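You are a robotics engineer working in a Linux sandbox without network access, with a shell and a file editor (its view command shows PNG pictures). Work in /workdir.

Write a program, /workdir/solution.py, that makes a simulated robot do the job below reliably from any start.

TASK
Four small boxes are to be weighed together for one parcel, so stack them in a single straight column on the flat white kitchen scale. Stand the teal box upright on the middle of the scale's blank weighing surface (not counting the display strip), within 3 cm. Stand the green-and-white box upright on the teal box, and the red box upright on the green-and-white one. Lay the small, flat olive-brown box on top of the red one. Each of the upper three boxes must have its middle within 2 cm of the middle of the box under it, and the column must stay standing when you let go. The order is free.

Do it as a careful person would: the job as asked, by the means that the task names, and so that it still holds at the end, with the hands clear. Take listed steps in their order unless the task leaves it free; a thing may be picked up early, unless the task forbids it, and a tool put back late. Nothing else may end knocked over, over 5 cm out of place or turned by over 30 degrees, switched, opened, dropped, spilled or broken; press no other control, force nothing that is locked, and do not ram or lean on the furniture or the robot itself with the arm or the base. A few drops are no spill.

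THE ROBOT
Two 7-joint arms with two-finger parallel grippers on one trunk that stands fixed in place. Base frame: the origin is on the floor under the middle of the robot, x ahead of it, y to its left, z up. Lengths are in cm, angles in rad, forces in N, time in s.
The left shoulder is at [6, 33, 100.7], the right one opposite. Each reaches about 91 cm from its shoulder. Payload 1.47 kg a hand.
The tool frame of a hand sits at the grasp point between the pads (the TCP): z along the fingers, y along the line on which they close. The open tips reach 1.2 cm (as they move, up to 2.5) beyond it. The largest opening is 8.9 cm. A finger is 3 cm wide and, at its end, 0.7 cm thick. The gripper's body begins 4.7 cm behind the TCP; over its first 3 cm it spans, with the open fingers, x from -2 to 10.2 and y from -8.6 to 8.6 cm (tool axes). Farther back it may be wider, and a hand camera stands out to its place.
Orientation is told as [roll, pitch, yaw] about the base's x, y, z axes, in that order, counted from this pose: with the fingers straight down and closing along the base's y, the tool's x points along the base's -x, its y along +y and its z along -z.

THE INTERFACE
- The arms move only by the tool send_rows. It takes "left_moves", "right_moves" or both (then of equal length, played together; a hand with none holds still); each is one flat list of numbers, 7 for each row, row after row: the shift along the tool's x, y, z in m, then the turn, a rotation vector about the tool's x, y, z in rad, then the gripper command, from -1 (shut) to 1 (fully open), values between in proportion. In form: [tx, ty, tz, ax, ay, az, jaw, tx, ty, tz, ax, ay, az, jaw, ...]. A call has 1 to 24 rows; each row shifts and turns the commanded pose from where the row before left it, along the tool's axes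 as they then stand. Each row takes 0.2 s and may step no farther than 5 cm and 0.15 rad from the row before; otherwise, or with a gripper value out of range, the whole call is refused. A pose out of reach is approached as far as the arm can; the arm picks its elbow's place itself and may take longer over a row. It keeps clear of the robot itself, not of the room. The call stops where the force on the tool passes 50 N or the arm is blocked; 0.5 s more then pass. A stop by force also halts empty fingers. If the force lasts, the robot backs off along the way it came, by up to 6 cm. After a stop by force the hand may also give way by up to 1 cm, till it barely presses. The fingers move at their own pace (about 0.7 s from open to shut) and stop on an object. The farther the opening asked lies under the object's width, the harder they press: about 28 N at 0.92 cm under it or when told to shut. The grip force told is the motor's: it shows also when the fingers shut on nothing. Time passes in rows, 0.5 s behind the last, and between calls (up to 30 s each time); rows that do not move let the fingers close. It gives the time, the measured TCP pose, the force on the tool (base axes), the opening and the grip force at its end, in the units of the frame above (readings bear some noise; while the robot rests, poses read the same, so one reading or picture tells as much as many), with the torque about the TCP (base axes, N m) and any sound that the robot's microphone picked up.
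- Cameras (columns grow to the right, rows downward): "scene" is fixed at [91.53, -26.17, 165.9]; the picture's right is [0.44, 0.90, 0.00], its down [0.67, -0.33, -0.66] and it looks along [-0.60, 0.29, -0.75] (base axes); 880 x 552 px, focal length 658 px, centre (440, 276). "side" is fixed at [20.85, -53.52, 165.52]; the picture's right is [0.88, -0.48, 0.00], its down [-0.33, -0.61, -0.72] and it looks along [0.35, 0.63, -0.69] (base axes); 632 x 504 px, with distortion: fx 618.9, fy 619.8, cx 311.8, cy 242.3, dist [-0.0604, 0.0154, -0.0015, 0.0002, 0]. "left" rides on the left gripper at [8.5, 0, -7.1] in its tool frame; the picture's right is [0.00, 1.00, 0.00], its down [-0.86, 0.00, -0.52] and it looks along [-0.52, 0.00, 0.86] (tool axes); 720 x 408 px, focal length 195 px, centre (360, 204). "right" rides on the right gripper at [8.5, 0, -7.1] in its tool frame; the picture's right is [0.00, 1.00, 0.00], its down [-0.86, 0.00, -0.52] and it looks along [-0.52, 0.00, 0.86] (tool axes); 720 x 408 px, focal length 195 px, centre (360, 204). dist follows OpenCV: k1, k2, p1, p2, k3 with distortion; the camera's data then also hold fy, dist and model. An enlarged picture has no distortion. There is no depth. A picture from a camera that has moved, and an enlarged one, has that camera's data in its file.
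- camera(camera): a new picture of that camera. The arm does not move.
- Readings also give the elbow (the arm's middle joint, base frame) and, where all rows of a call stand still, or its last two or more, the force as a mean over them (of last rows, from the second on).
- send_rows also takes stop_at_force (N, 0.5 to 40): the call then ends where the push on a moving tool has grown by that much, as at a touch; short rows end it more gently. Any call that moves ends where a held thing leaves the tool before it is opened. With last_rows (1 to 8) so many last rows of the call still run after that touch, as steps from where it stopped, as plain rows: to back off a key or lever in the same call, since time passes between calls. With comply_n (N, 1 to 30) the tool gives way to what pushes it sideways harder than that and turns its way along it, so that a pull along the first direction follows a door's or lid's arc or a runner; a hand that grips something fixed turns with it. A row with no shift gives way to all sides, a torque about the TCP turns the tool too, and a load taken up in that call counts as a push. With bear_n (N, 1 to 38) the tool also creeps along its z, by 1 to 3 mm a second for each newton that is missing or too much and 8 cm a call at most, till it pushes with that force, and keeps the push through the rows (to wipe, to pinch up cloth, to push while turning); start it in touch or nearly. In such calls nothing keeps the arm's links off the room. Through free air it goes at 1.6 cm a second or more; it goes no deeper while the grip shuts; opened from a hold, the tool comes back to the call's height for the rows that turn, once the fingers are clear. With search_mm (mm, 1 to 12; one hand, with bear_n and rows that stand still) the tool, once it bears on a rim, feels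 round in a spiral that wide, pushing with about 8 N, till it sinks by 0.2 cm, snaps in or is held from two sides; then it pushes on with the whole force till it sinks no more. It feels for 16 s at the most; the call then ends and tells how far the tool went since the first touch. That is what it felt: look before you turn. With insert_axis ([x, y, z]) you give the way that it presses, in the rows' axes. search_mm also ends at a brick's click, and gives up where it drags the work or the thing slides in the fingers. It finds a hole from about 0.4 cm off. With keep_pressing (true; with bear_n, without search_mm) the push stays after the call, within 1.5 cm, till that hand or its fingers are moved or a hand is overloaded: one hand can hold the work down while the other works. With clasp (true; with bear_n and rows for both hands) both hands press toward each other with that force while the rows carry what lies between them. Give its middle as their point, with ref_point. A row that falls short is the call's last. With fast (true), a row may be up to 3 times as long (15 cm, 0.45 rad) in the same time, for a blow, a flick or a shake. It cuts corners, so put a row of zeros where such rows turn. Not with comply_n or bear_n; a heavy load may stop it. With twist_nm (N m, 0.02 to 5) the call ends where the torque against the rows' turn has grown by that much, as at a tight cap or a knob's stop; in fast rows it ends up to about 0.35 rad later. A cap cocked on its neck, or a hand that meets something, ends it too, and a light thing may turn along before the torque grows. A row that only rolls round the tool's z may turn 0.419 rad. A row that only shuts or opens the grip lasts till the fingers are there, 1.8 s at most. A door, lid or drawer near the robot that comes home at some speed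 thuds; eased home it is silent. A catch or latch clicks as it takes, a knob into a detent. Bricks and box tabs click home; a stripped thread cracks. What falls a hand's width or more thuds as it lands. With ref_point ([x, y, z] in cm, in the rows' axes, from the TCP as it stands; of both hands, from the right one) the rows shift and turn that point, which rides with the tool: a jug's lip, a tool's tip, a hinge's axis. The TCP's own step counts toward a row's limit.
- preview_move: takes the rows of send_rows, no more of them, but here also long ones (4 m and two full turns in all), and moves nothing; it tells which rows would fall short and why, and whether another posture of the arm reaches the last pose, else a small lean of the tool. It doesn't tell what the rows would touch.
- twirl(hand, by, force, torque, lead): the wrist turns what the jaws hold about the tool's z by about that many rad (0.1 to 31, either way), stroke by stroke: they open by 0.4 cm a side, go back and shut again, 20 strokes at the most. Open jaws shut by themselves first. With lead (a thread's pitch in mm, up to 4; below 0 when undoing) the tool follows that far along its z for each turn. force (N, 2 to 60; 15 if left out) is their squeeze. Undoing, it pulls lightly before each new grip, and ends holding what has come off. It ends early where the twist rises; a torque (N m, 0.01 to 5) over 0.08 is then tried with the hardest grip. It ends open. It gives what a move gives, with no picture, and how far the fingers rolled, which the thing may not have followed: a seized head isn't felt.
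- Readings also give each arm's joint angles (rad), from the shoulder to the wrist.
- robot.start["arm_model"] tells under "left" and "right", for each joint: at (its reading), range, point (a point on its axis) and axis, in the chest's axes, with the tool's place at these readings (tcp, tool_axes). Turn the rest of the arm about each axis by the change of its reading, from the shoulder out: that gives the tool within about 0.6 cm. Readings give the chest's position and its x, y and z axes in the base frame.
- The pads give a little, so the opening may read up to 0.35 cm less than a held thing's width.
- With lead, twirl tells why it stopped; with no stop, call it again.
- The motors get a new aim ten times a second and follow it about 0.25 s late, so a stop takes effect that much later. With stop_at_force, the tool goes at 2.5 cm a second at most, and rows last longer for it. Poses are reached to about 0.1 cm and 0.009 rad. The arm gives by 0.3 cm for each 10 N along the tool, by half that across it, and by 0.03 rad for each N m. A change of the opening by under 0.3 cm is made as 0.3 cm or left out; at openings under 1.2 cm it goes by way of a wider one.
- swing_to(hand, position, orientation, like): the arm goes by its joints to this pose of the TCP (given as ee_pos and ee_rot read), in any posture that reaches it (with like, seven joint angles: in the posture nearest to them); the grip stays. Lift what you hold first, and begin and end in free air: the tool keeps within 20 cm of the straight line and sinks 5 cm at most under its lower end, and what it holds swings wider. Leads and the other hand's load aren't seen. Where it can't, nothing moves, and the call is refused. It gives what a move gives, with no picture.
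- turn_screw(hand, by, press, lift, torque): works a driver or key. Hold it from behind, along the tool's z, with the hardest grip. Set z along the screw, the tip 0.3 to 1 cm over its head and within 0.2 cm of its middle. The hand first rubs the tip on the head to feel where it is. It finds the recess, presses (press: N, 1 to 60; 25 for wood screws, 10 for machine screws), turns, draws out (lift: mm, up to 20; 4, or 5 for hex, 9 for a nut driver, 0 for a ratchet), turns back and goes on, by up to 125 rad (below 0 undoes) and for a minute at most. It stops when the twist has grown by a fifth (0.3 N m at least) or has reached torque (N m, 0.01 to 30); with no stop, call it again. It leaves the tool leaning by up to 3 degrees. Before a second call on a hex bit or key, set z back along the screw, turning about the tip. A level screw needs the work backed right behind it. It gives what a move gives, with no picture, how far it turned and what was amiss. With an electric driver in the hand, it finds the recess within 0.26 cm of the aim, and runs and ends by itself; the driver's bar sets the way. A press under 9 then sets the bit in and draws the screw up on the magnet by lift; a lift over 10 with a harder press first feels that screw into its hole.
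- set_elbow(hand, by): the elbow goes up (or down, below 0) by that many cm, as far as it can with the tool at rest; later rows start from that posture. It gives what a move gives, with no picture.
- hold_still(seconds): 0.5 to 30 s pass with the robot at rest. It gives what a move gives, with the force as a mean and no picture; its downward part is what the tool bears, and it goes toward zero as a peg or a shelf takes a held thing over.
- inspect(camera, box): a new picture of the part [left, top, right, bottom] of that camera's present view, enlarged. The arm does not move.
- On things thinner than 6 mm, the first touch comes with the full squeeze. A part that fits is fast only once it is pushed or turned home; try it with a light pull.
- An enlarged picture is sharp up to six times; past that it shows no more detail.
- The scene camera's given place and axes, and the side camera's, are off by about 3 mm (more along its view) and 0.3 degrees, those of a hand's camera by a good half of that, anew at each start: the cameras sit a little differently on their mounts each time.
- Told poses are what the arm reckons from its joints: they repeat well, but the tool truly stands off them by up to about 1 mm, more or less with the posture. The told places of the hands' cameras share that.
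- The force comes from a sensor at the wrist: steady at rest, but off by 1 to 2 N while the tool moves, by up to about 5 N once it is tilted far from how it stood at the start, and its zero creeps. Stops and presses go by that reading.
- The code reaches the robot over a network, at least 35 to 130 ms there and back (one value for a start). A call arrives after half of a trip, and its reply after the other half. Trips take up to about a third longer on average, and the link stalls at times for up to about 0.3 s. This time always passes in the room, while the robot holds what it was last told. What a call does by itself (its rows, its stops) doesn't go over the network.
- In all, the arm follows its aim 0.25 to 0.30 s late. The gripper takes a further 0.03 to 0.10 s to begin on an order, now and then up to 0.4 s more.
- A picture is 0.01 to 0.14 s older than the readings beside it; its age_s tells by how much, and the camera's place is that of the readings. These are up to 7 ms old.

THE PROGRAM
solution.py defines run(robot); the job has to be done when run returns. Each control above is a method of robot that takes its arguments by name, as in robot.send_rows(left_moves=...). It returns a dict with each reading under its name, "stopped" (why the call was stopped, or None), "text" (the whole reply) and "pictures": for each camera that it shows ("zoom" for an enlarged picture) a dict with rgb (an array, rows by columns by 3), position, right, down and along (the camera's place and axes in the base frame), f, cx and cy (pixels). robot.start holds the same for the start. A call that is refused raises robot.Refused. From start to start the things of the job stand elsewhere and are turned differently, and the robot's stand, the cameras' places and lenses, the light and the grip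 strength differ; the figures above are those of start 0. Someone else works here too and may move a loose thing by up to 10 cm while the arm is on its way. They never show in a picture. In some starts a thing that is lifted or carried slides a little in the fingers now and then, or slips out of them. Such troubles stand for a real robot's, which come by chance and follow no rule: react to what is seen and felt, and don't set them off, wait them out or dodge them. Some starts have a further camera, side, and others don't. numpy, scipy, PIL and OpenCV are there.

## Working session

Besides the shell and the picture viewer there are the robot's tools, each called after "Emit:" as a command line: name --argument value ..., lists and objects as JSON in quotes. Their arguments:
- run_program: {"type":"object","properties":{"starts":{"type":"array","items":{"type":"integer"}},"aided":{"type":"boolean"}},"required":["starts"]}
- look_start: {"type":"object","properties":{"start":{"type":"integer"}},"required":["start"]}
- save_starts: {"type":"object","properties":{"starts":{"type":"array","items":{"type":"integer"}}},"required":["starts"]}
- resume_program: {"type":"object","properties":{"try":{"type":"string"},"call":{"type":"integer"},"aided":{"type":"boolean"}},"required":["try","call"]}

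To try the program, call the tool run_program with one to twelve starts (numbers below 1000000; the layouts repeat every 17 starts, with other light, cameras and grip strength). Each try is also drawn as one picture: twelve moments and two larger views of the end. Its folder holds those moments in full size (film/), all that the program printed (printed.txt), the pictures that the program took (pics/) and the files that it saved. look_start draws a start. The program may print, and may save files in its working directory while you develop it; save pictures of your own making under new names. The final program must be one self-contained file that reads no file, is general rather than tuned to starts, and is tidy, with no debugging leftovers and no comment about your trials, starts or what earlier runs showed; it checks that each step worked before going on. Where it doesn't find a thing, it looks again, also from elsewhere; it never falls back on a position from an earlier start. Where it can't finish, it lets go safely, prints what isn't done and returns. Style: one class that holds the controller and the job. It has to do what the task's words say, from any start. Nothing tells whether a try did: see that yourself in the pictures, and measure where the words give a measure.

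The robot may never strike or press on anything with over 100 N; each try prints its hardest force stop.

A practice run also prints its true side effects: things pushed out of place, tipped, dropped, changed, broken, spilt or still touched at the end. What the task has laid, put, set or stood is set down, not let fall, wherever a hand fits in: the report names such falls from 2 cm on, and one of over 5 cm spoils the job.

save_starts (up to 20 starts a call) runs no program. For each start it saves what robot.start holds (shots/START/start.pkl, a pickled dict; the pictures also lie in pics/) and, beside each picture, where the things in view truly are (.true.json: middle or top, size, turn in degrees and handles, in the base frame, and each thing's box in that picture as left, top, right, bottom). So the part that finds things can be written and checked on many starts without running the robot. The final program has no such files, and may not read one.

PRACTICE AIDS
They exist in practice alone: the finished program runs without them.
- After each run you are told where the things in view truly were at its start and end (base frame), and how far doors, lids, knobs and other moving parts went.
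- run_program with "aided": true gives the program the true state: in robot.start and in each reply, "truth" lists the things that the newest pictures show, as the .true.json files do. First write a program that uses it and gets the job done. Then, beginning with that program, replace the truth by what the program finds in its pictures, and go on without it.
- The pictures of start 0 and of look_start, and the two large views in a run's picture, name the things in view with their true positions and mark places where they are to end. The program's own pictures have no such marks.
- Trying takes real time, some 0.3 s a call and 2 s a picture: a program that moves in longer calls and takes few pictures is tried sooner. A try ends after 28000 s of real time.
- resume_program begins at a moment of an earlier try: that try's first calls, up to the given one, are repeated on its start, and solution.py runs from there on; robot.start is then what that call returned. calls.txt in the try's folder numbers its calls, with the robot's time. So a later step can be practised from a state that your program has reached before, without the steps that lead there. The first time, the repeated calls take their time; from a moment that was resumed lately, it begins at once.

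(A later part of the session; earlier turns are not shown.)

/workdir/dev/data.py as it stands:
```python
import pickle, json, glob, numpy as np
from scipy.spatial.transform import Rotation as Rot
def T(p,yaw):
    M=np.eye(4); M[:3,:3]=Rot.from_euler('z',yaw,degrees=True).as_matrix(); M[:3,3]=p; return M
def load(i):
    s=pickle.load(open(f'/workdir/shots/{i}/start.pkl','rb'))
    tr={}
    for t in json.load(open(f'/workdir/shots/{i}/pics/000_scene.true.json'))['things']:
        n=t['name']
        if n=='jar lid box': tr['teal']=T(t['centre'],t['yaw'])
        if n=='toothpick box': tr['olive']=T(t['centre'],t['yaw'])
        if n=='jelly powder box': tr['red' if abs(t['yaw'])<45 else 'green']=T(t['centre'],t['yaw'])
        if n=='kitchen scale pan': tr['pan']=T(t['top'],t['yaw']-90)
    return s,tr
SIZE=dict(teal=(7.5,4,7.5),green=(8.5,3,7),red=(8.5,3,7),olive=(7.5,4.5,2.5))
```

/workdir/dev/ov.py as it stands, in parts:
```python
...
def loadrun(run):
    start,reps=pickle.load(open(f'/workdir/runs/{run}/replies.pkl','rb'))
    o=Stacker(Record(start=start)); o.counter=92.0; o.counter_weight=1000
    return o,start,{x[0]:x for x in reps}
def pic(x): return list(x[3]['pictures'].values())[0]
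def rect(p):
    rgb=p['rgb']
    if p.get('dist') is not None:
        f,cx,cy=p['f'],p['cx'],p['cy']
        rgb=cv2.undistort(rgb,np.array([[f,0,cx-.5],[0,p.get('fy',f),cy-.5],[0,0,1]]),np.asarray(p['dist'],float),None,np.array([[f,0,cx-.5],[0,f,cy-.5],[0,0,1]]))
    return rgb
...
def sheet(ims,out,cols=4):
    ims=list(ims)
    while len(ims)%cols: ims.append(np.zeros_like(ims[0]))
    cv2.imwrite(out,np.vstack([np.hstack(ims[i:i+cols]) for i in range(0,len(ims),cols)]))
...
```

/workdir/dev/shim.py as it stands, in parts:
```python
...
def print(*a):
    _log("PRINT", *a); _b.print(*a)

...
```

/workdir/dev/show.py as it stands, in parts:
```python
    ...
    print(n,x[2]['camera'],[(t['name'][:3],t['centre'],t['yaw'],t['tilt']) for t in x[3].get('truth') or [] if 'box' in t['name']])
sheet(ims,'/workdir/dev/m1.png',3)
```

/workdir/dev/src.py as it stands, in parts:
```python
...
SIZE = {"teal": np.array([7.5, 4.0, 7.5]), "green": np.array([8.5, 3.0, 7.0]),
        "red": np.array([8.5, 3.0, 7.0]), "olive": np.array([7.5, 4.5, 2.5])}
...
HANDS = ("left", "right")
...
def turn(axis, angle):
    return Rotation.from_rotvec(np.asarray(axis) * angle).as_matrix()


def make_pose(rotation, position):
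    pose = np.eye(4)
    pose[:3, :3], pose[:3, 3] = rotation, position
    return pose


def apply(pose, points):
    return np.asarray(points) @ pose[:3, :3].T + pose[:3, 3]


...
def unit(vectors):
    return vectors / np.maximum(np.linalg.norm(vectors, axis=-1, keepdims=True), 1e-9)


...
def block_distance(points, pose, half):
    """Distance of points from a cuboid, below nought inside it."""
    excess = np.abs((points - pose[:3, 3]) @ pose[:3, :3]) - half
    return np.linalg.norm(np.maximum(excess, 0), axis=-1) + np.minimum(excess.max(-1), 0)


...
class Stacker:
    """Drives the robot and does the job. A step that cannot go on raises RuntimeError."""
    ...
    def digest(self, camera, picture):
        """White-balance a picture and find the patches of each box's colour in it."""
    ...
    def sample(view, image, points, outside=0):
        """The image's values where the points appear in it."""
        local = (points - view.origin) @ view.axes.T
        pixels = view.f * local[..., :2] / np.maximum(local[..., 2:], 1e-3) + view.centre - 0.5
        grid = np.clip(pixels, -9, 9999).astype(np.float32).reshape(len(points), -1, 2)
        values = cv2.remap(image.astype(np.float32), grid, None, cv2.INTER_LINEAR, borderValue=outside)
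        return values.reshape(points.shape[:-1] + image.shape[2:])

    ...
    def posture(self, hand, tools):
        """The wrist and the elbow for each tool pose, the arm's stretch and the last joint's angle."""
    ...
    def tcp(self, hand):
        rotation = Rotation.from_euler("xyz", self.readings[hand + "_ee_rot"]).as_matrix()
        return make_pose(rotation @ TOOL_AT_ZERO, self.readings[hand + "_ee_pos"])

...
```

```bash
cd /workdir; cat > dev/t_elbow2.py <<'EOF'
import sys,glob; sys.path.insert(0,'/workdir/dev')
from ov import *
def fk(start,h,q):
    m=start['arm_model'][h]; P=np.array(m['point']);A=np.array(m['axis']); T=np.eye(4); pts=[];ax=[]
    for p,a,d in zip(P,A,np.array(q)-m['at']):
        pts.append(apply(T,p)); ax.append(T[:3,:3]@a); R=turn(a,d); T=T@make_pose(R,p-R@p)
    C=np.array(start['chest axes']); c=np.array(start['chest position'])
    return np.array(pts)@C+c,np.array(ax)@C,apply(T,m['tcp'])@C+c
if __name__=='__main__':
  for run in ['010_start%d'%k for k in range(6)]:
    o,start,R=loadrun(run); seen=set(); out=[]
    for x in R.values():
        rd=x[4]['readings']; o.readings=rd
        for h in HANDS:
            key=(h,tuple(np.round(np.array(rd[h+'_ee_pos'][:2])/4)))
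            if key in seen or x[0]>140: continue
            seen.add(key); T=o.tcp(h); p=o.posture(h,T[None]); S=o.arms[h].shoulder; q=rd[h+'_joint angles']
            line=unit(p.wrist[0]-S); up=unit(Z-line*line[2]); side=np.cross(up,line)*np.sign(S[1]); e=np.array(rd[h+'_elbow'])-S
            out.append(f"{h[0]}({T[0,3]:.0f},{T[1,3]:.0f},{T[2,3]:.0f}) sw{np.degrees(np.arctan2(e@side,e@up)):.0f} q{q[0]:.1f},{q[1]:.1f},{q[2]:.1f}")
            if run=='010_start5' and x[0]==85 and h=='right':
                pts,ax,t=fk(start,h,q); red=make_pose(turn(Z,-.77),[57,-12.6,111.3])
                fore=pts[4]-np.linspace(0,34,9)[:,None]*ax[4]*np.sign(ax[4]@(pts[4]-pts[3]))
                dbg=(pts[3:],t,block_distance(fore,red,SIZE['red']/2),ax[5])
    print(run,' | '.join(out))
  print(*dbg,sep='\n')
EOF
python3 dev/t_elbow2.py
```

```text
010_start0 l(28,56,108) sw36 q0.1,-0.7,-0.6 | r(56,-4,103) sw2 q0.5,0.4,0.1 | r(50,-19,104) sw0 q0.4,-0.0,-0.1 | r(61,8,103) sw5 q0.3,0.5,0.2 | r(49,-19,111) sw-11 q0.1,-0.5,0.3 | r(48,16,103) sw23 q0.5,0.6,0.6 | r(49,9,101) sw14 q0.2,0.4,0.6 | r(28,-56,108) sw28 q-0.0,-0.7,-0.5
010_start1 l(28,56,108) sw47 q0.3,-0.8,-0.7 | r(45,12,103) sw1 q0.7,0.3,0.1 | r(28,-56,108) sw35 q0.1,-0.7,-0.6 | l(48,20,107) sw1 q0.4,-0.1,-0.1 | l(45,17,107) sw1 q0.5,-0.2,-0.1 | l(45,21,103) sw6 q0.5,-0.3,-0.3 | l(55,-8,104) sw-1 q0.7,0.4,-0.0 | l(68,12,103) sw1 q0.1,0.6,0.1 | l(67,20,104) sw-1 q0.4,0.1,-0.2 | l(43,43,102) sw-7 q-0.2,-0.3,0.2 | l(43,42,95) sw-5 q-0.2,-0.3,0.3
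010_start2 l(28,56,108) sw40 q0.2,-0.8,-0.7 | r(44,7,103) sw4 q0.6,0.3,0.2 | r(28,-56,108) sw33 q0.1,-0.7,-0.6 | l(47,13,107) sw0 q0.5,-0.1,-0.0 | l(47,17,107) sw-0 q0.4,-0.1,0.0 | r(44,14,104) sw3 q0.7,0.3,0.1 | r(55,-14,105) sw-0 q0.6,0.1,-0.1 | l(67,3,104) sw42 q2.8,-0.8,-2.1 | l(55,-13,112) sw39 q3.1,-0.6,-1.9 | l(69,18,104) sw27 q2.3,-0.4,-1.9 | r(46,24,102) sw-15 q1.2,0.5,-0.4
010_start3 l(28,56,108) sw45 q0.3,-0.8,-0.7 | r(56,2,103) sw-3 q0.6,0.4,-0.1 | r(56,-16,106) sw0 q0.5,-0.0,-0.2 | r(28,-56,108) sw45 q0.3,-0.8,-0.7 | r(57,-9,109) sw-9 q0.7,0.3,-0.4 | r(59,-14,109) sw-20 q0.9,0.4,-0.7 | r(60,-19,109) sw43 q2.6,-0.6,-1.8 | r(60,-25,109) sw17 q2.7,-0.3,-2.3 | r(55,-19,104) sw15 q2.4,-0.2,-2.0 | r(68,-0,103) sw64 q2.9,-1.0,-1.9 | r(68,10,103) sw-24 q1.1,0.7,-0.7 | r(50,16,101) sw48 q3.1,-0.8,-1.9
010_start4 l(28,56,108) sw43 q0.2,-0.8,-0.7 | r(44,6,103) sw1 q0.7,0.2,0.1 | r(50,-9,104) sw-1 q0.6,0.1,-0.1 | l(64,16,103) sw-21 q0.7,0.5,-0.7 | r(28,-56,108) sw59 q0.5,-1.0,-0.8 | l(50,-9,111) sw-19 q1.3,0.4,-0.8 | l(56,29,103) sw19 q1.1,-0.4,-0.9 | l(40,41,101) sw16 q0.6,-0.6,-0.5 | l(51,21,104) sw12 q1.0,-0.3,-0.6 | l(53,26,105) sw20 q1.8,-0.3,-1.5 | l(50,23,105) sw47 q1.9,-0.7,-1.3 | l(49,26,101) sw15 q1.1,-0.4,-0.7
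010_start5 l(28,56,108) sw29 q-0.0,-0.7,-0.5 | r(53,2,103) sw-11 q0.9,0.4,-0.4 | r(55,-14,104) sw-12 q1.1,0.2,-0.8 | l(65,2,103) sw-11 q0.5,0.5,-0.3 | r(28,-56,108) sw77 q0.8,-1.2,-0.8 | l(55,-13,111) sw-9 q1.1,0.3,-0.4 | l(67,20,103) sw-8 q1.0,0.2,-0.8 | r(55,18,103) sw67 q3.1,-1.0,-1.7 | r(54,-12,123) sw36 q1.8,-0.5,-1.0 | r(54,-16,122) sw26 q1.4,-0.4,-0.8 | l(58,-5,106) sw-4 q0.9,0.2,-0.3 | l(53,-9,110) sw1 q0.7,0.2,0.1 | r(55,-14,113) sw-21 q1.5,0.3,-1.3 | r(57,-20,116) sw35 q2.6,-0.4,-1.9
[[ 31.86 -29.83 115.13]
 [ 50.8   -0.61 119.68]
 [ 50.8   -0.61 119.68]
 [ 54.23  10.34 115.19]]
[ 54.66  18.27 102.49]
[10.23  8.47  7.47  8.53 11.22 14.66 18.42 22.24 26.1 ]
[-0.91  0.37  0.2 ]
```

```bash
cd /workdir; python3 - <<'EOF'
import sys; sys.path.insert(0,'dev')
from ov import *
import data
ims=[]
for i in (5,):
  s,_=data.load(i); o=Stacker(Record(start=s))
  for z in (0,92):
    for c in ('right','scene'):
        p=s['pictures'][c]; v=o.digest(c,p)
        xs,ys=np.meshgrid(np.arange(100,-100,-.55),np.arange(180,-180,-.55),indexing='ij'); G=np.stack([xs,ys,xs*0+z],-1)
        im=o.sample(v,rect(p),G).astype(np.uint8)[...,::-1].copy()
        for q in [(6,33),(6,-33),(28,56),(28,-56),(30,74),(30,-74)]: cv2.circle(im,(int((180-q[1])/.55),int((100-q[0])/.55)),5,(0,0,255),2)
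        cv2.putText(im,f'{c} z={z}',(5,18),0,.6,(0,255,255),2); ims.append(im)
sheet(ims,'dev/m1.png',2)
EOF
```

```text
(no output)
```

View /workdir/dev/m1.png

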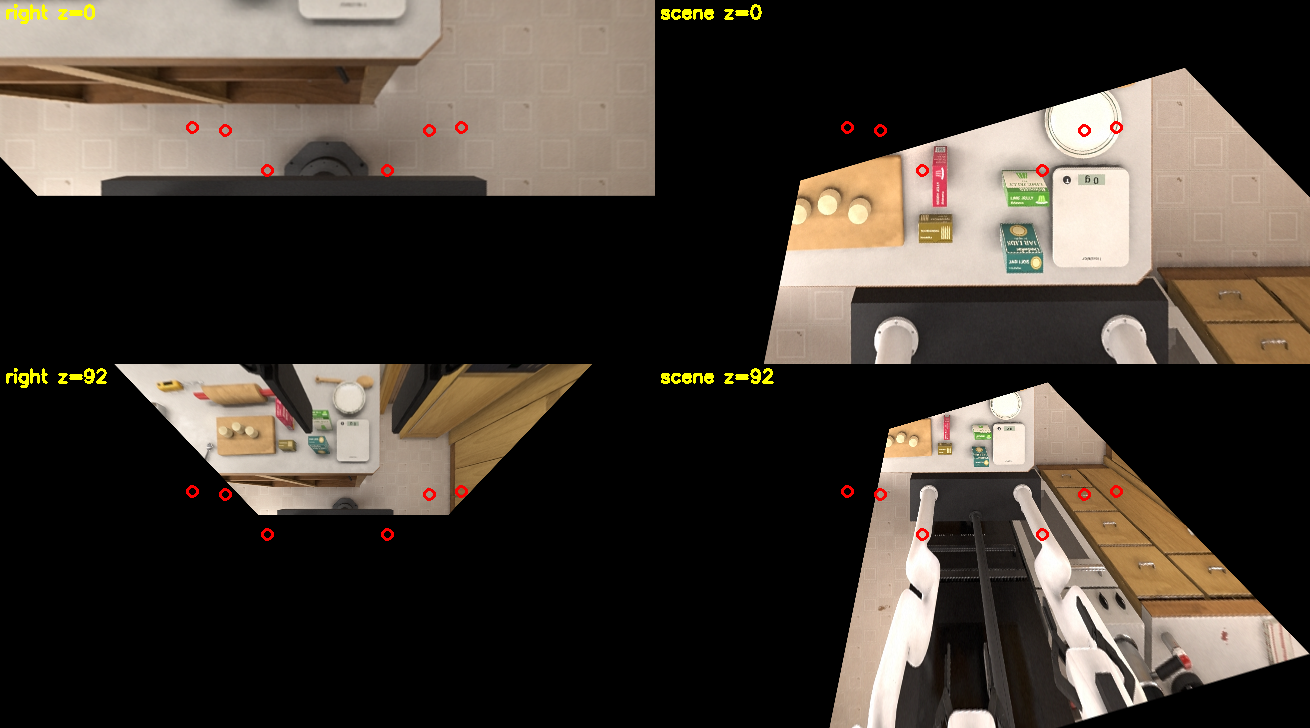

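```bash
cd /workdir; wc -l dev/src.py; sed -n 1,420p dev/src.py
```

```text
1255 dev/src.py
"""Stack four small boxes in one column on the kitchen scale.

Lengths are in cm, angles in rad, poses are 4 x 4 matrices in the base frame.
A box's own axes are x along its length, y through its thickness and z toward its top.

The boxes are found by fitting cuboids to patches of their colours, the scale by matching
its top view. Each move is planned from what was last seen: which arm, how far the hand
leans to gain reach, and whether the box must first be stood up or brought nearer.
"""
import functools
import itertools
from types import SimpleNamespace as Record

import cv2
import numpy as np
from scipy.spatial.transform import Rotation

ORDER = ("teal", "green", "red", "olive")
SIZE = {"teal": np.array([7.5, 4.0, 7.5]), "green": np.array([8.5, 3.0, 7.0]),
        "red": np.array([8.5, 3.0, 7.0]), "olive": np.array([7.5, 4.5, 2.5])}
# Hue and its tolerance in degrees, least saturation, greatest brightness (the counter's is 1).
COLOUR = {"teal": (179, 20, 0.17, 1.3), "green": (108, 26, 0.17, 1.5),
          "red": (345, 10, 0.22, 1.5), "olive": (48, 7.5, 0.27, 1.0)}
# Print that is not in the box's colour: the face's axis; the print's half width, lower edge and
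# upper edge as shares of the face's half size; how densely it covers the face there.
BARCODE, LID = (0, 0.75, -0.88, -0.32, 1.0), (2, 1.0, 0.0, 1.0, 0.15)
PRINT = {"teal": [BARCODE, LID, (1, 0.45, -0.8, -0.1, 1.0), (1, 0.85, 0.2, 0.85, 0.25)],
         "green": [BARCODE, LID, (1, 1.0, -0.9, 0.6, 0.85)],
         "red": [BARCODE, LID, (1, 1.0, -1.0, -0.68, 0.9), (1, 0.85, 0.2, 0.85, 0.2)],
         "olive": [BARCODE, LID]}
# The scale about the middle of its blank surface, x toward the display.
SCALE = Record(height=1.8, back=-9.2, front=12.8, half_width=8.5, corner=1.8,
               display=(9.2, -3.0, 11.6, 3.0), button=(10.4, 5.5, 1.0))
# The part of the room that is searched for the things: lowest and highest corner.
WORKSPACE = np.array([[22.0, -48.0, 84.0], [92.0, 62.0, 125.0]])
# Utensils hang over the left of the counter: the arms keep out of all beyond this corner.
RACK = np.array([35.0, 31.0, 139.5])

HANDS = ("left", "right")
CAMERA = np.array([8.5, 0.0, -7.1])      # a hand camera's place in the tool's axes
SIGHT = np.array([-0.52, 0.0, 0.86])     # and the way it looks
OPEN_VIEW = 0.86       # the share of its picture that lies above the gripper's body
FULL_OPENING = 8.9
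WIDEST_GRIP = 7.6
SQUEEZE = 0.8          # how far the jaws are asked to close under a box's width
PALM = 4.7             # from the TCP back to the gripper's body
CLUTTER_HEIGHT = 7.5   # hand and load travel at least this far over the counter
TRAVEL_MARGIN = 2.5    # and this far from the boxes
WORKING_ROOM = 12.5    # about the column, to be kept free of other boxes
PLAIN_LEANS = (0, 12, 24, 32, 40, -12)         # of the hand, in degrees, the camera going up
TIPPING_LEANS = (45, 55, 65, -45, -35, -25)    # those from which a box is given a quarter turn
MOST_MOVES = 30

X, Y, Z = np.eye(3)
TOOL_AT_ZERO = np.diag([-1.0, 1.0, -1.0])     # the tool's axes at roll = pitch = yaw = 0
CAMERA_AHEAD = np.diag([1.0, -1.0, -1.0])     # fingers down, hand camera toward +x


def turn(axis, angle):
    return Rotation.from_rotvec(np.asarray(axis) * angle).as_matrix()


def make_pose(rotation, position):
    pose = np.eye(4)
    pose[:3, :3], pose[:3, 3] = rotation, position
    return pose


def apply(pose, points):
    return np.asarray(points) @ pose[:3, :3].T + pose[:3, 3]


def shifted(pose, shift):
    return make_pose(pose[:3, :3], pose[:3, 3] + shift)


def nudged(pose, twist):
    """The pose shifted by twist[:3] and turned by twist[3:] about its own origin."""
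    return make_pose(turn(twist[3:], 1.0) @ pose[:3, :3], pose[:3, 3] + twist[:3])


def twist_between(start, end):
    return np.r_[end[:3, 3] - start[:3, 3], Rotation.from_matrix(end[:3, :3] @ start[:3, :3].T).as_rotvec()]


def differ(a, b, distance, angle):
    twist = twist_between(a, b)
    return np.linalg.norm(twist[:3]) > distance or np.linalg.norm(twist[3:]) > angle


def unit(vectors):
    return vectors / np.maximum(np.linalg.norm(vectors, axis=-1, keepdims=True), 1e-9)


def wrap(angle):
    return (angle + np.pi) % (2 * np.pi) - np.pi


def lattice(*axes):
    return np.array(list(itertools.product(*axes)), float)


def thinned(path, count):
    return [path[k] for k in np.unique(np.linspace(0, len(path) - 1, count).round().astype(int))]


def half_height(name, pose):
    return np.abs(pose[2, :3]) @ SIZE[name] / 2


def up_axis(pose):
    """The box's own axis, with its sign, that points most nearly up."""
    k = np.abs(pose[2, :3]).argmax()
    return np.eye(3)[k] * np.sign(pose[2, k])


def levelled(pose):
    up = pose[:3, :3] @ up_axis(pose)
    return nudged(pose, np.r_[0, 0, 0, unit(np.cross(up, Z)) * np.arccos(min(up[2], 1))])


def block_distance(points, pose, half):
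    """Distance of points from a cuboid, below nought inside it."""
    excess = np.abs((points - pose[:3, 3]) @ pose[:3, :3]) - half
    return np.linalg.norm(np.maximum(excess, 0), axis=-1) + np.minimum(excess.max(-1), 0)


def corners(name):
    return lattice(*[(-0.5, 0.5)] * 3) * SIZE[name]


@functools.cache
def surface(name, cell, margin=0.0):
    """Points spread over a box's faces, and by a margin beyond their edges, with each face's axis."""
    points, faces = [], []
    for axis, sign in itertools.product(range(3), (1, -1)):
        spans = [np.arange(cell / 2, half + margin, cell) for half in SIZE[name] / 2]
        spans = [np.r_[-span, span] for span in spans]
        spans[axis] = [sign * SIZE[name][axis] / 2]
        points.append(lattice(*spans))
        faces.append(np.full(len(points[-1]), axis))
    return np.concatenate(points), np.concatenate(faces)


def ink(name, points, faces):
    """How densely a box is printed over in other colours at points on its faces."""
    spots, density = points / SIZE[name] * 2, np.zeros(faces.shape)
    for axis, width, low, high, cover in PRINT[name]:
        across = np.abs(spots[..., 1 if axis == 0 else 0])
        density[(faces == axis) & (across < width) & (spots[..., 2] > low) & (spots[..., 2] < high + 1e-6)] = cover
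    return density


# The ways in which a box can rest: upright, on its top, on an end or on a broad face;
# and those in which it can lean with one edge on the ground.
RESTS = [np.eye(3), turn(X, np.pi), turn(Y, np.pi / 2), turn(X, np.pi / 2)]
LEANS = [turn(axis, np.radians(angle)) @ rest for axis, rest in ((X, RESTS[0]), (Y, RESTS[0]), (Y, RESTS[3]))
         for angle in (20, 45, 70, 110, 135, 160)]
# The twists along which a fit may move a box.
FREE = np.eye(6)
LEVEL = FREE[[0, 1, 2, 5]]
ON_LEVEL = FREE[[0, 1, 5]]


class Stacker:
    """Drives the robot and does the job. A step that cannot go on raises RuntimeError."""

    def __init__(self, robot):
        self.robot = robot
        self.readings = robot.start
        self.fixed_cameras = [camera for camera in robot.start["pictures"] if camera not in HANDS]
        self.arms = {hand: self.measure_arm(hand) for hand in HANDS}
        self.aim = {hand: self.tcp(hand) for hand in HANDS}
        self.opening = {hand: FULL_OPENING for hand in HANDS}
        self.counter = WORKSPACE[0, 2] + 6     # a rough height until the boxes have shown it
        self.counter_weight = 0.0
        self.scale = None                      # pose of the middle of the blank surface
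        self.boxes = {}                        # name: pose, as last seen
        self.unseen = set(ORDER)
        self.unsettled = set()                 # boxes that may have fallen, till seen from near
        self.dropped = set()                   # boxes that have slipped out, till set down by hand
        self.load = None                       # the grip on the held box, with its hand
        self.column_yaw = None
        self.footholds = []                    # points that are known to lie on the counter
        self.clearing = None                   # map of the distance to the nearest clutter
        self.setbacks = []                     # hands and tool poses with which taking a box failed

    # ------------------------------------------------------------------ pictures

    def photograph(self, camera, around=None):
        """A new view; that of a fixed camera is enlarged about a point if one is given."""
        if around is None or camera in HANDS:
            return self.digest(camera, self.robot.camera(camera=camera)["pictures"][camera])
        whole = self.robot.start["pictures"][camera]
        local = np.array([whole["right"], whole["down"], whole["along"]]) @ (around - whole["position"])
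        middle = whole["f"] * local[:2] / local[2] + [whole["cx"], whole["cy"]]
        size = np.array(whole["rgb"].shape[1::-1])
        half = np.minimum(size / size[1] * 18 * whole["f"] / local[2], size / 2)
        middle = np.clip(middle, half, size - half)
        box = [int(edge) for edge in np.r_[middle - half, middle + half]]
        return self.digest(camera, self.robot.inspect(camera=camera, box=box)["pictures"]["zoom"])

    def digest(self, camera, picture):
        """White-balance a picture and find the patches of each box's colour in it."""
        rgb, f, cx, cy = picture["rgb"], picture["f"], picture["cx"], picture["cy"]
        if picture.get("dist") is not None:
            lens = np.array([[f, 0, cx - 0.5], [0, picture.get("fy", f), cy - 0.5], [0, 0, 1]])
            ideal = np.array([[f, 0, cx - 0.5], [0, f, cy - 0.5], [0, 0, 1]])
            rgb = cv2.undistort(rgb, lens, np.asarray(picture["dist"], float), None, ideal)
        if camera in HANDS:
            rgb = rgb[:int(OPEN_VIEW * len(rgb))]
        view = Record(camera=camera, origin=np.asarray(picture["position"], float), f=f, centre=np.array([cx, cy]),
                      axes=np.array([picture["right"], picture["down"], picture["along"]]))
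        rgb = cv2.GaussianBlur(rgb.astype(np.float32), (0, 0), 0.6)
        counter = self.sample(view, rgb, lattice(range(38, 76), range(-28, 32), [self.counter]))
        for pixels in (counter, rgb.reshape(-1, 3)[::37]):
            pale = pixels[(pixels.min(1) > 0.6 * pixels.max(1)) & (pixels.max(1) > 80)]
            if len(pale) > 100:
                rgb = rgb / np.median(pale, axis=0)
                break
        view.hsv = cv2.cvtColor(rgb, cv2.COLOR_RGB2HSV)
        h, s, v = cv2.split(view.hsv)
        view.masks = {name: ((np.abs((h - hue + 180) % 360 - 180) < tolerance) & (s > saturation)
                             & (s * v > 0.07) & (v < brightness)).astype(np.uint8)
                      for name, (hue, tolerance, saturation, brightness) in COLOUR.items()}
        view.patches = {name: self.find_patches(view, name) for name in ORDER}
        return view

    @staticmethod
    def sample(view, image, points, outside=0):
        """The image's values where the points appear in it."""
        local = (points - view.origin) @ view.axes.T
        pixels = view.f * local[..., :2] / np.maximum(local[..., 2:], 1e-3) + view.centre - 0.5
        grid = np.clip(pixels, -9, 9999).astype(np.float32).reshape(len(points), -1, 2)
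        values = cv2.remap(image.astype(np.float32), grid, None, cv2.INTER_LINEAR, borderValue=outside)
        return values.reshape(points.shape[:-1] + image.shape[2:])

    @staticmethod
    def rays(view, pixels):
        return unit(np.c_[(pixels + 0.5 - view.centre) / view.f, np.ones(len(pixels))]) @ view.axes

    def find_patches(self, view, name):
        """Rays through the insides and the outlines of the largest patches of a box's colour.

        An outline is left out where the picture ends or another box may be in front."""
        mask = view.masks[name]
        others = sum(cv2.erode(view.masks[other], np.ones((3, 3))) for other in ORDER if other != name)
        others[[0, -1]] = others[:, [0, -1]] = 1
        hidden = cv2.dilate(others, np.ones((9, 9)))
        closed = cv2.morphologyEx(mask, cv2.MORPH_CLOSE, np.ones((3, 3), np.uint8))
        contours = cv2.findContours(closed, cv2.RETR_EXTERNAL, cv2.CHAIN_APPROX_NONE)[0]
        patches = []
        for contour in sorted(contours, key=cv2.contourArea, reverse=True)[:8]:
            area = cv2.contourArea(contour)
            if area < 12:
                break
            stride = int(np.ceil(np.sqrt(area / 250)))
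            filled = cv2.drawContours(np.zeros_like(mask), [contour], 0, 1, cv2.FILLED) & mask
            inside = self.rays(view, np.argwhere(filled[::stride, ::stride])[:, ::-1] * stride)
            outline = contour[::stride, 0]
            outline = self.rays(view, outline[hidden[outline[:, 1], outline[:, 0]] == 0])
            hull = cv2.moments(cv2.convexHull(contour))
            if len(inside):
                patches.append(Record(inside=inside, weight=(stride / view.f) ** 2 * (inside @ view.axes[2]) ** 3,
                                      middle=self.rays(view, np.array([[hull["m10"], hull["m01"]]]) / hull["m00"])[0],
                                      outline=outline, spacing=np.full(len(outline), stride / view.f)))
        return patches

    # ------------------------------------------------------------------ finding the boxes

    @staticmethod
    def trace(name, poses, origin, rays):
        """For each pose: the eye and the rays in the box's axes, and how far each ray
        passes outside the box's silhouette (below nought: inside)."""
        half = SIZE[name] / 2
        eye = (origin - poses[:, :3, 3])[:, None] @ poses[:, :3, :3]
        local = rays @ poses[:, :3, :3]
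        reach = (np.abs(local[..., [1, 2, 0]]) * half[[2, 0, 1]]
                 + np.abs(local[..., [2, 0, 1]]) * half[[1, 2, 0]])
        gaps = (np.abs(np.cross(eye, local)) - reach) / np.sqrt(np.maximum(1 - local ** 2, 1e-6))
        return eye, local, gaps.max(-1)

    def gaps(self, name, pose, view, rays):
        return self.trace(name, pose[None], view.origin, rays)[2][0]

    @staticmethod
    def solid_angles(eyes, points, faces):
        """How large a unit of area looks at points on a box's faces, from eyes in its axes."""
        sights, rows = eyes - points, np.arange(len(points))
        facing = sights[..., rows, faces] * np.sign(points[rows, faces])
        return np.maximum(facing, 0) / np.linalg.norm(sights, axis=-1) ** 3

    def match(self, name, view, poses):
        """How well a box at each pose accounts for its colour in the view, from 0 to 1."""
        patches = view.patches[name]
        if not patches:
            return np.zeros(len(poses))
        weight = np.concatenate([patch.weight for patch in patches])
        eye, local, gaps = self.trace(name, poses, view.origin,
                                      np.concatenate([patch.inside for patch in patches]))
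        local = np.where(np.abs(local) < 1e-6, 1e-6, local)
        entry = (-np.sign(local) * SIZE[name] / 2 - eye) / local
        plausible = np.where(ink(name, eye + entry.max(-1, keepdims=True) * local, entry.argmax(-1)) > 0.5, 0.4, 1)
        points, faces = surface(name, 0.5)
        expected = 0.25 * self.solid_angles(eye, points[::3], faces[::3]) @ (3 - 3 * ink(name, points, faces)[::3])
        slack = 0.1 + 0.006 * np.linalg.norm(eye, axis=2)
        found = (np.clip(1 - gaps / slack, 0, 1) * plausible) @ weight
        return found / (np.maximum(expected, found) + (gaps < 2.0) @ weight - found + 1e-9)

    def fit(self, name, views, pose, freedom):
        """Move a pose along the given twists till the box's silhouette follows the outlines; judge it.

        Outlines inside the silhouette (print, glare, something in front) count for little, as do
        views in which the box is half hidden. Every camera may stand a little off its told place."""
        seen = []
        for view in views:
            near = [patch for patch in view.patches[name]
                    if len(patch.outline) and np.mean(self.gaps(name, pose, view, patch.inside) < 1.5) > 0.3]
            if near:
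                distance = np.linalg.norm(view.origin - pose[:3, 3])
                seen.append(Record(view=view, distance=distance, pixel=distance / view.f,
                                   outline=np.concatenate([patch.outline for patch in near]),
                                   length=np.concatenate([patch.spacing for patch in near]) * distance))
        count = len(freedom)
        state = np.zeros(count + 3 * len(seen))
        for width in (1.2, 0.8, 0.5, 0.3, 0.15, 0.08) if seen else ():
            trust = np.array([self.match(name, s.view, nudged(pose, state[:count] @ freedom)[None])[0] for s in seen])
            trust = ((trust + 0.01) / (trust.max() + 0.01)) ** 3
            stiffness = np.r_[np.where(np.abs(freedom[:, :3]).any(1), 0.2, 8.0),
                              np.repeat(trust / [(0.15 + 0.005 * s.distance) ** 2 for s in seen], 3)]
            for _ in range(4):
                normal, slope = np.diag(stiffness), stiffness * state
                now = nudged(pose, state[:count] @ freedom)
                probes = np.array([now] + [nudged(now, 0.01 * twist) for twist in FREE])
                for k, s in enumerate(seen):
                    own = slice(count + 3 * k, count + 3 * k + 3)
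                    gaps = self.trace(name, probes, s.view.origin + state[own], s.outline)[2] + s.pixel / 2
                    change = (gaps[1:] - gaps[0]).T / 0.01
                    jacobian = np.zeros((len(s.outline), len(state)))
                    jacobian[:, :count], jacobian[:, own] = change @ freedom.T, -change[:, :3]
                    scale = max(width, 1.5 * s.pixel) * np.where(gaps[0] > 0, 2.0, 1.0)
                    weight = trust[k] * s.length / (1 + (gaps[0] / scale) ** 2) ** 2 / (0.05 + s.pixel) ** 2
                    normal += jacobian.T @ (jacobian * weight[:, None])
                    slope += jacobian.T @ (weight * gaps[0])
                    s.followed = s.length @ (1 / (1 + (gaps[0] / (0.05 + s.pixel)) ** 2))
                state -= np.linalg.solve(normal, slope)
        found = self.judge(name, views, nudged(pose, state[:count] @ freedom))
        found.merit = found.total * sum(s.followed for s in seen)
        return found

    def judge(self, name, views, pose):
        """A pose with its match in each view, the best of them, and their sum by the views' sharpness."""
        matches = np.array([self.match(name, view, pose[None])[0] for view in views])
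        sharpness = [min(view.f / np.linalg.norm(view.origin - pose[:3, 3]) / 12, 1) for view in views]
        return Record(pose=pose, matches=matches, best=matches.max(), total=matches ** 2 @ sharpness)

    def seeds(self, name, views):
        """Places in the workspace at which the views agree on a patch of the box's colour."""
        sights = [(k, view.origin, patch.middle, patch.weight.sum())
                  for k, view in enumerate(views) for patch in view.patches[name][:4]]
        places = [origin + ray * (z - origin[2]) / ray[2] for _, origin, ray, _ in sights
                  for z in np.arange(*WORKSPACE[:, 2]) if ray[2] < -0.05 and z < origin[2]]
        places = np.array([p for p in places if (p >= WORKSPACE[0]).all() and (p <= WORKSPACE[1]).all()])
        if not len(places):
            return []
        votes = np.zeros((len(views), len(places)))
        for k, origin, ray, angle in sights:
            area = angle * ((places - origin) ** 2).sum(1)
            miss = np.linalg.norm(np.cross(places - origin, ray), axis=1)
            votes[k] = np.maximum(votes[k], np.minimum(area / 25, 1) * np.exp(-(miss / 3) ** 2))
        votes, chosen = votes.sum(0) - 0.003 * np.abs(places[:, 2] - self.counter - 3), []
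        while len(chosen) < 3 and votes.max() > 0.3:
            chosen.append(places[votes.argmax()])
            votes[np.linalg.norm(places - chosen[-1], axis=1) < 5] = 0
        return chosen

    def grounded(self, name, pose):
        """A level box, moved up or down onto the nearest thing that it could rest on."""
        heights = [self.counter] + [at[2, 3] + np.abs(at[2, :3]) @ half for at, half in self.blocks(without=name)
                                    if block_distance(np.r_[pose[:2, 3], at[2, 3]], at, half) < 0.5]
        drops = np.array(heights) + half_height(name, pose) - pose[2, 3]
        return shifted(pose, drops[np.abs(drops).argmin()] * Z)

    def settle(self, name, views, pose):
        """Fit a level box, and put it down on what lies just under it."""
        found = self.fit(name, views, pose, LEVEL)
        down = self.grounded(name, found.pose)
        if self.counter_weight and down[2, 3] > found.pose[2, 3] - 1.0:
            return self.fit(name, views, down, ON_LEVEL)
        return found

    def guesses(self, name, views, places, attitudes):
        """For each attitude the best of the rough poses about the places, the best of all first."""
        options = []
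        for attitude in attitudes if len(places) else ():
            poses = np.array([make_pose(turn(Z, yaw) @ attitude, place - drop * Z) for place in places
                              for yaw in np.arange(0, 2 * np.pi, np.pi / 8) for drop in (0, 1.5)])
            scores = sum(self.match(name, view, poses) ** 2 for view in views)
            options.append((scores.max(), poses[scores.argmax()]))
        return [pose for _, pose in sorted(options, key=lambda option: -option[0])]

    def search(self, name, views, rests=RESTS):
        """Look for a box anywhere in the workspace, resting on any of its faces."""
        found = [self.settle(name, views, pose) for pose in self.guesses(name, views, self.seeds(name, views), rests)]
        return max(found, key=lambda f: f.merit * (1.3 if f.pose[2, 2] > 0.9 else 1), default=None)

    def search_fallen(self, name, views):
        """Find a box that may lie or lean in any way, in close views from several sides."""
        level = self.search(name, views)
        if level is None:
            return None
        starts = self.guesses(name, views, [level.pose[:3, 3] + 0.7 * Z], RESTS + LEANS)[:10] + [level.pose]
        found = max((self.fit(name, views, pose, FREE) for pose in starts), key=lambda f: f.merit)
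        if not differ(found.pose, levelled(found.pose), 1.0, 0.1):
            found.pose = levelled(found.pose)
        level = max(level, self.settle(name, views, levelled(found.pose)), key=lambda f: f.merit)
        if found.merit < 1.2 * level.merit:
            found = level
        found.pose = self.read_print(name, views, found.pose)
        return found
```

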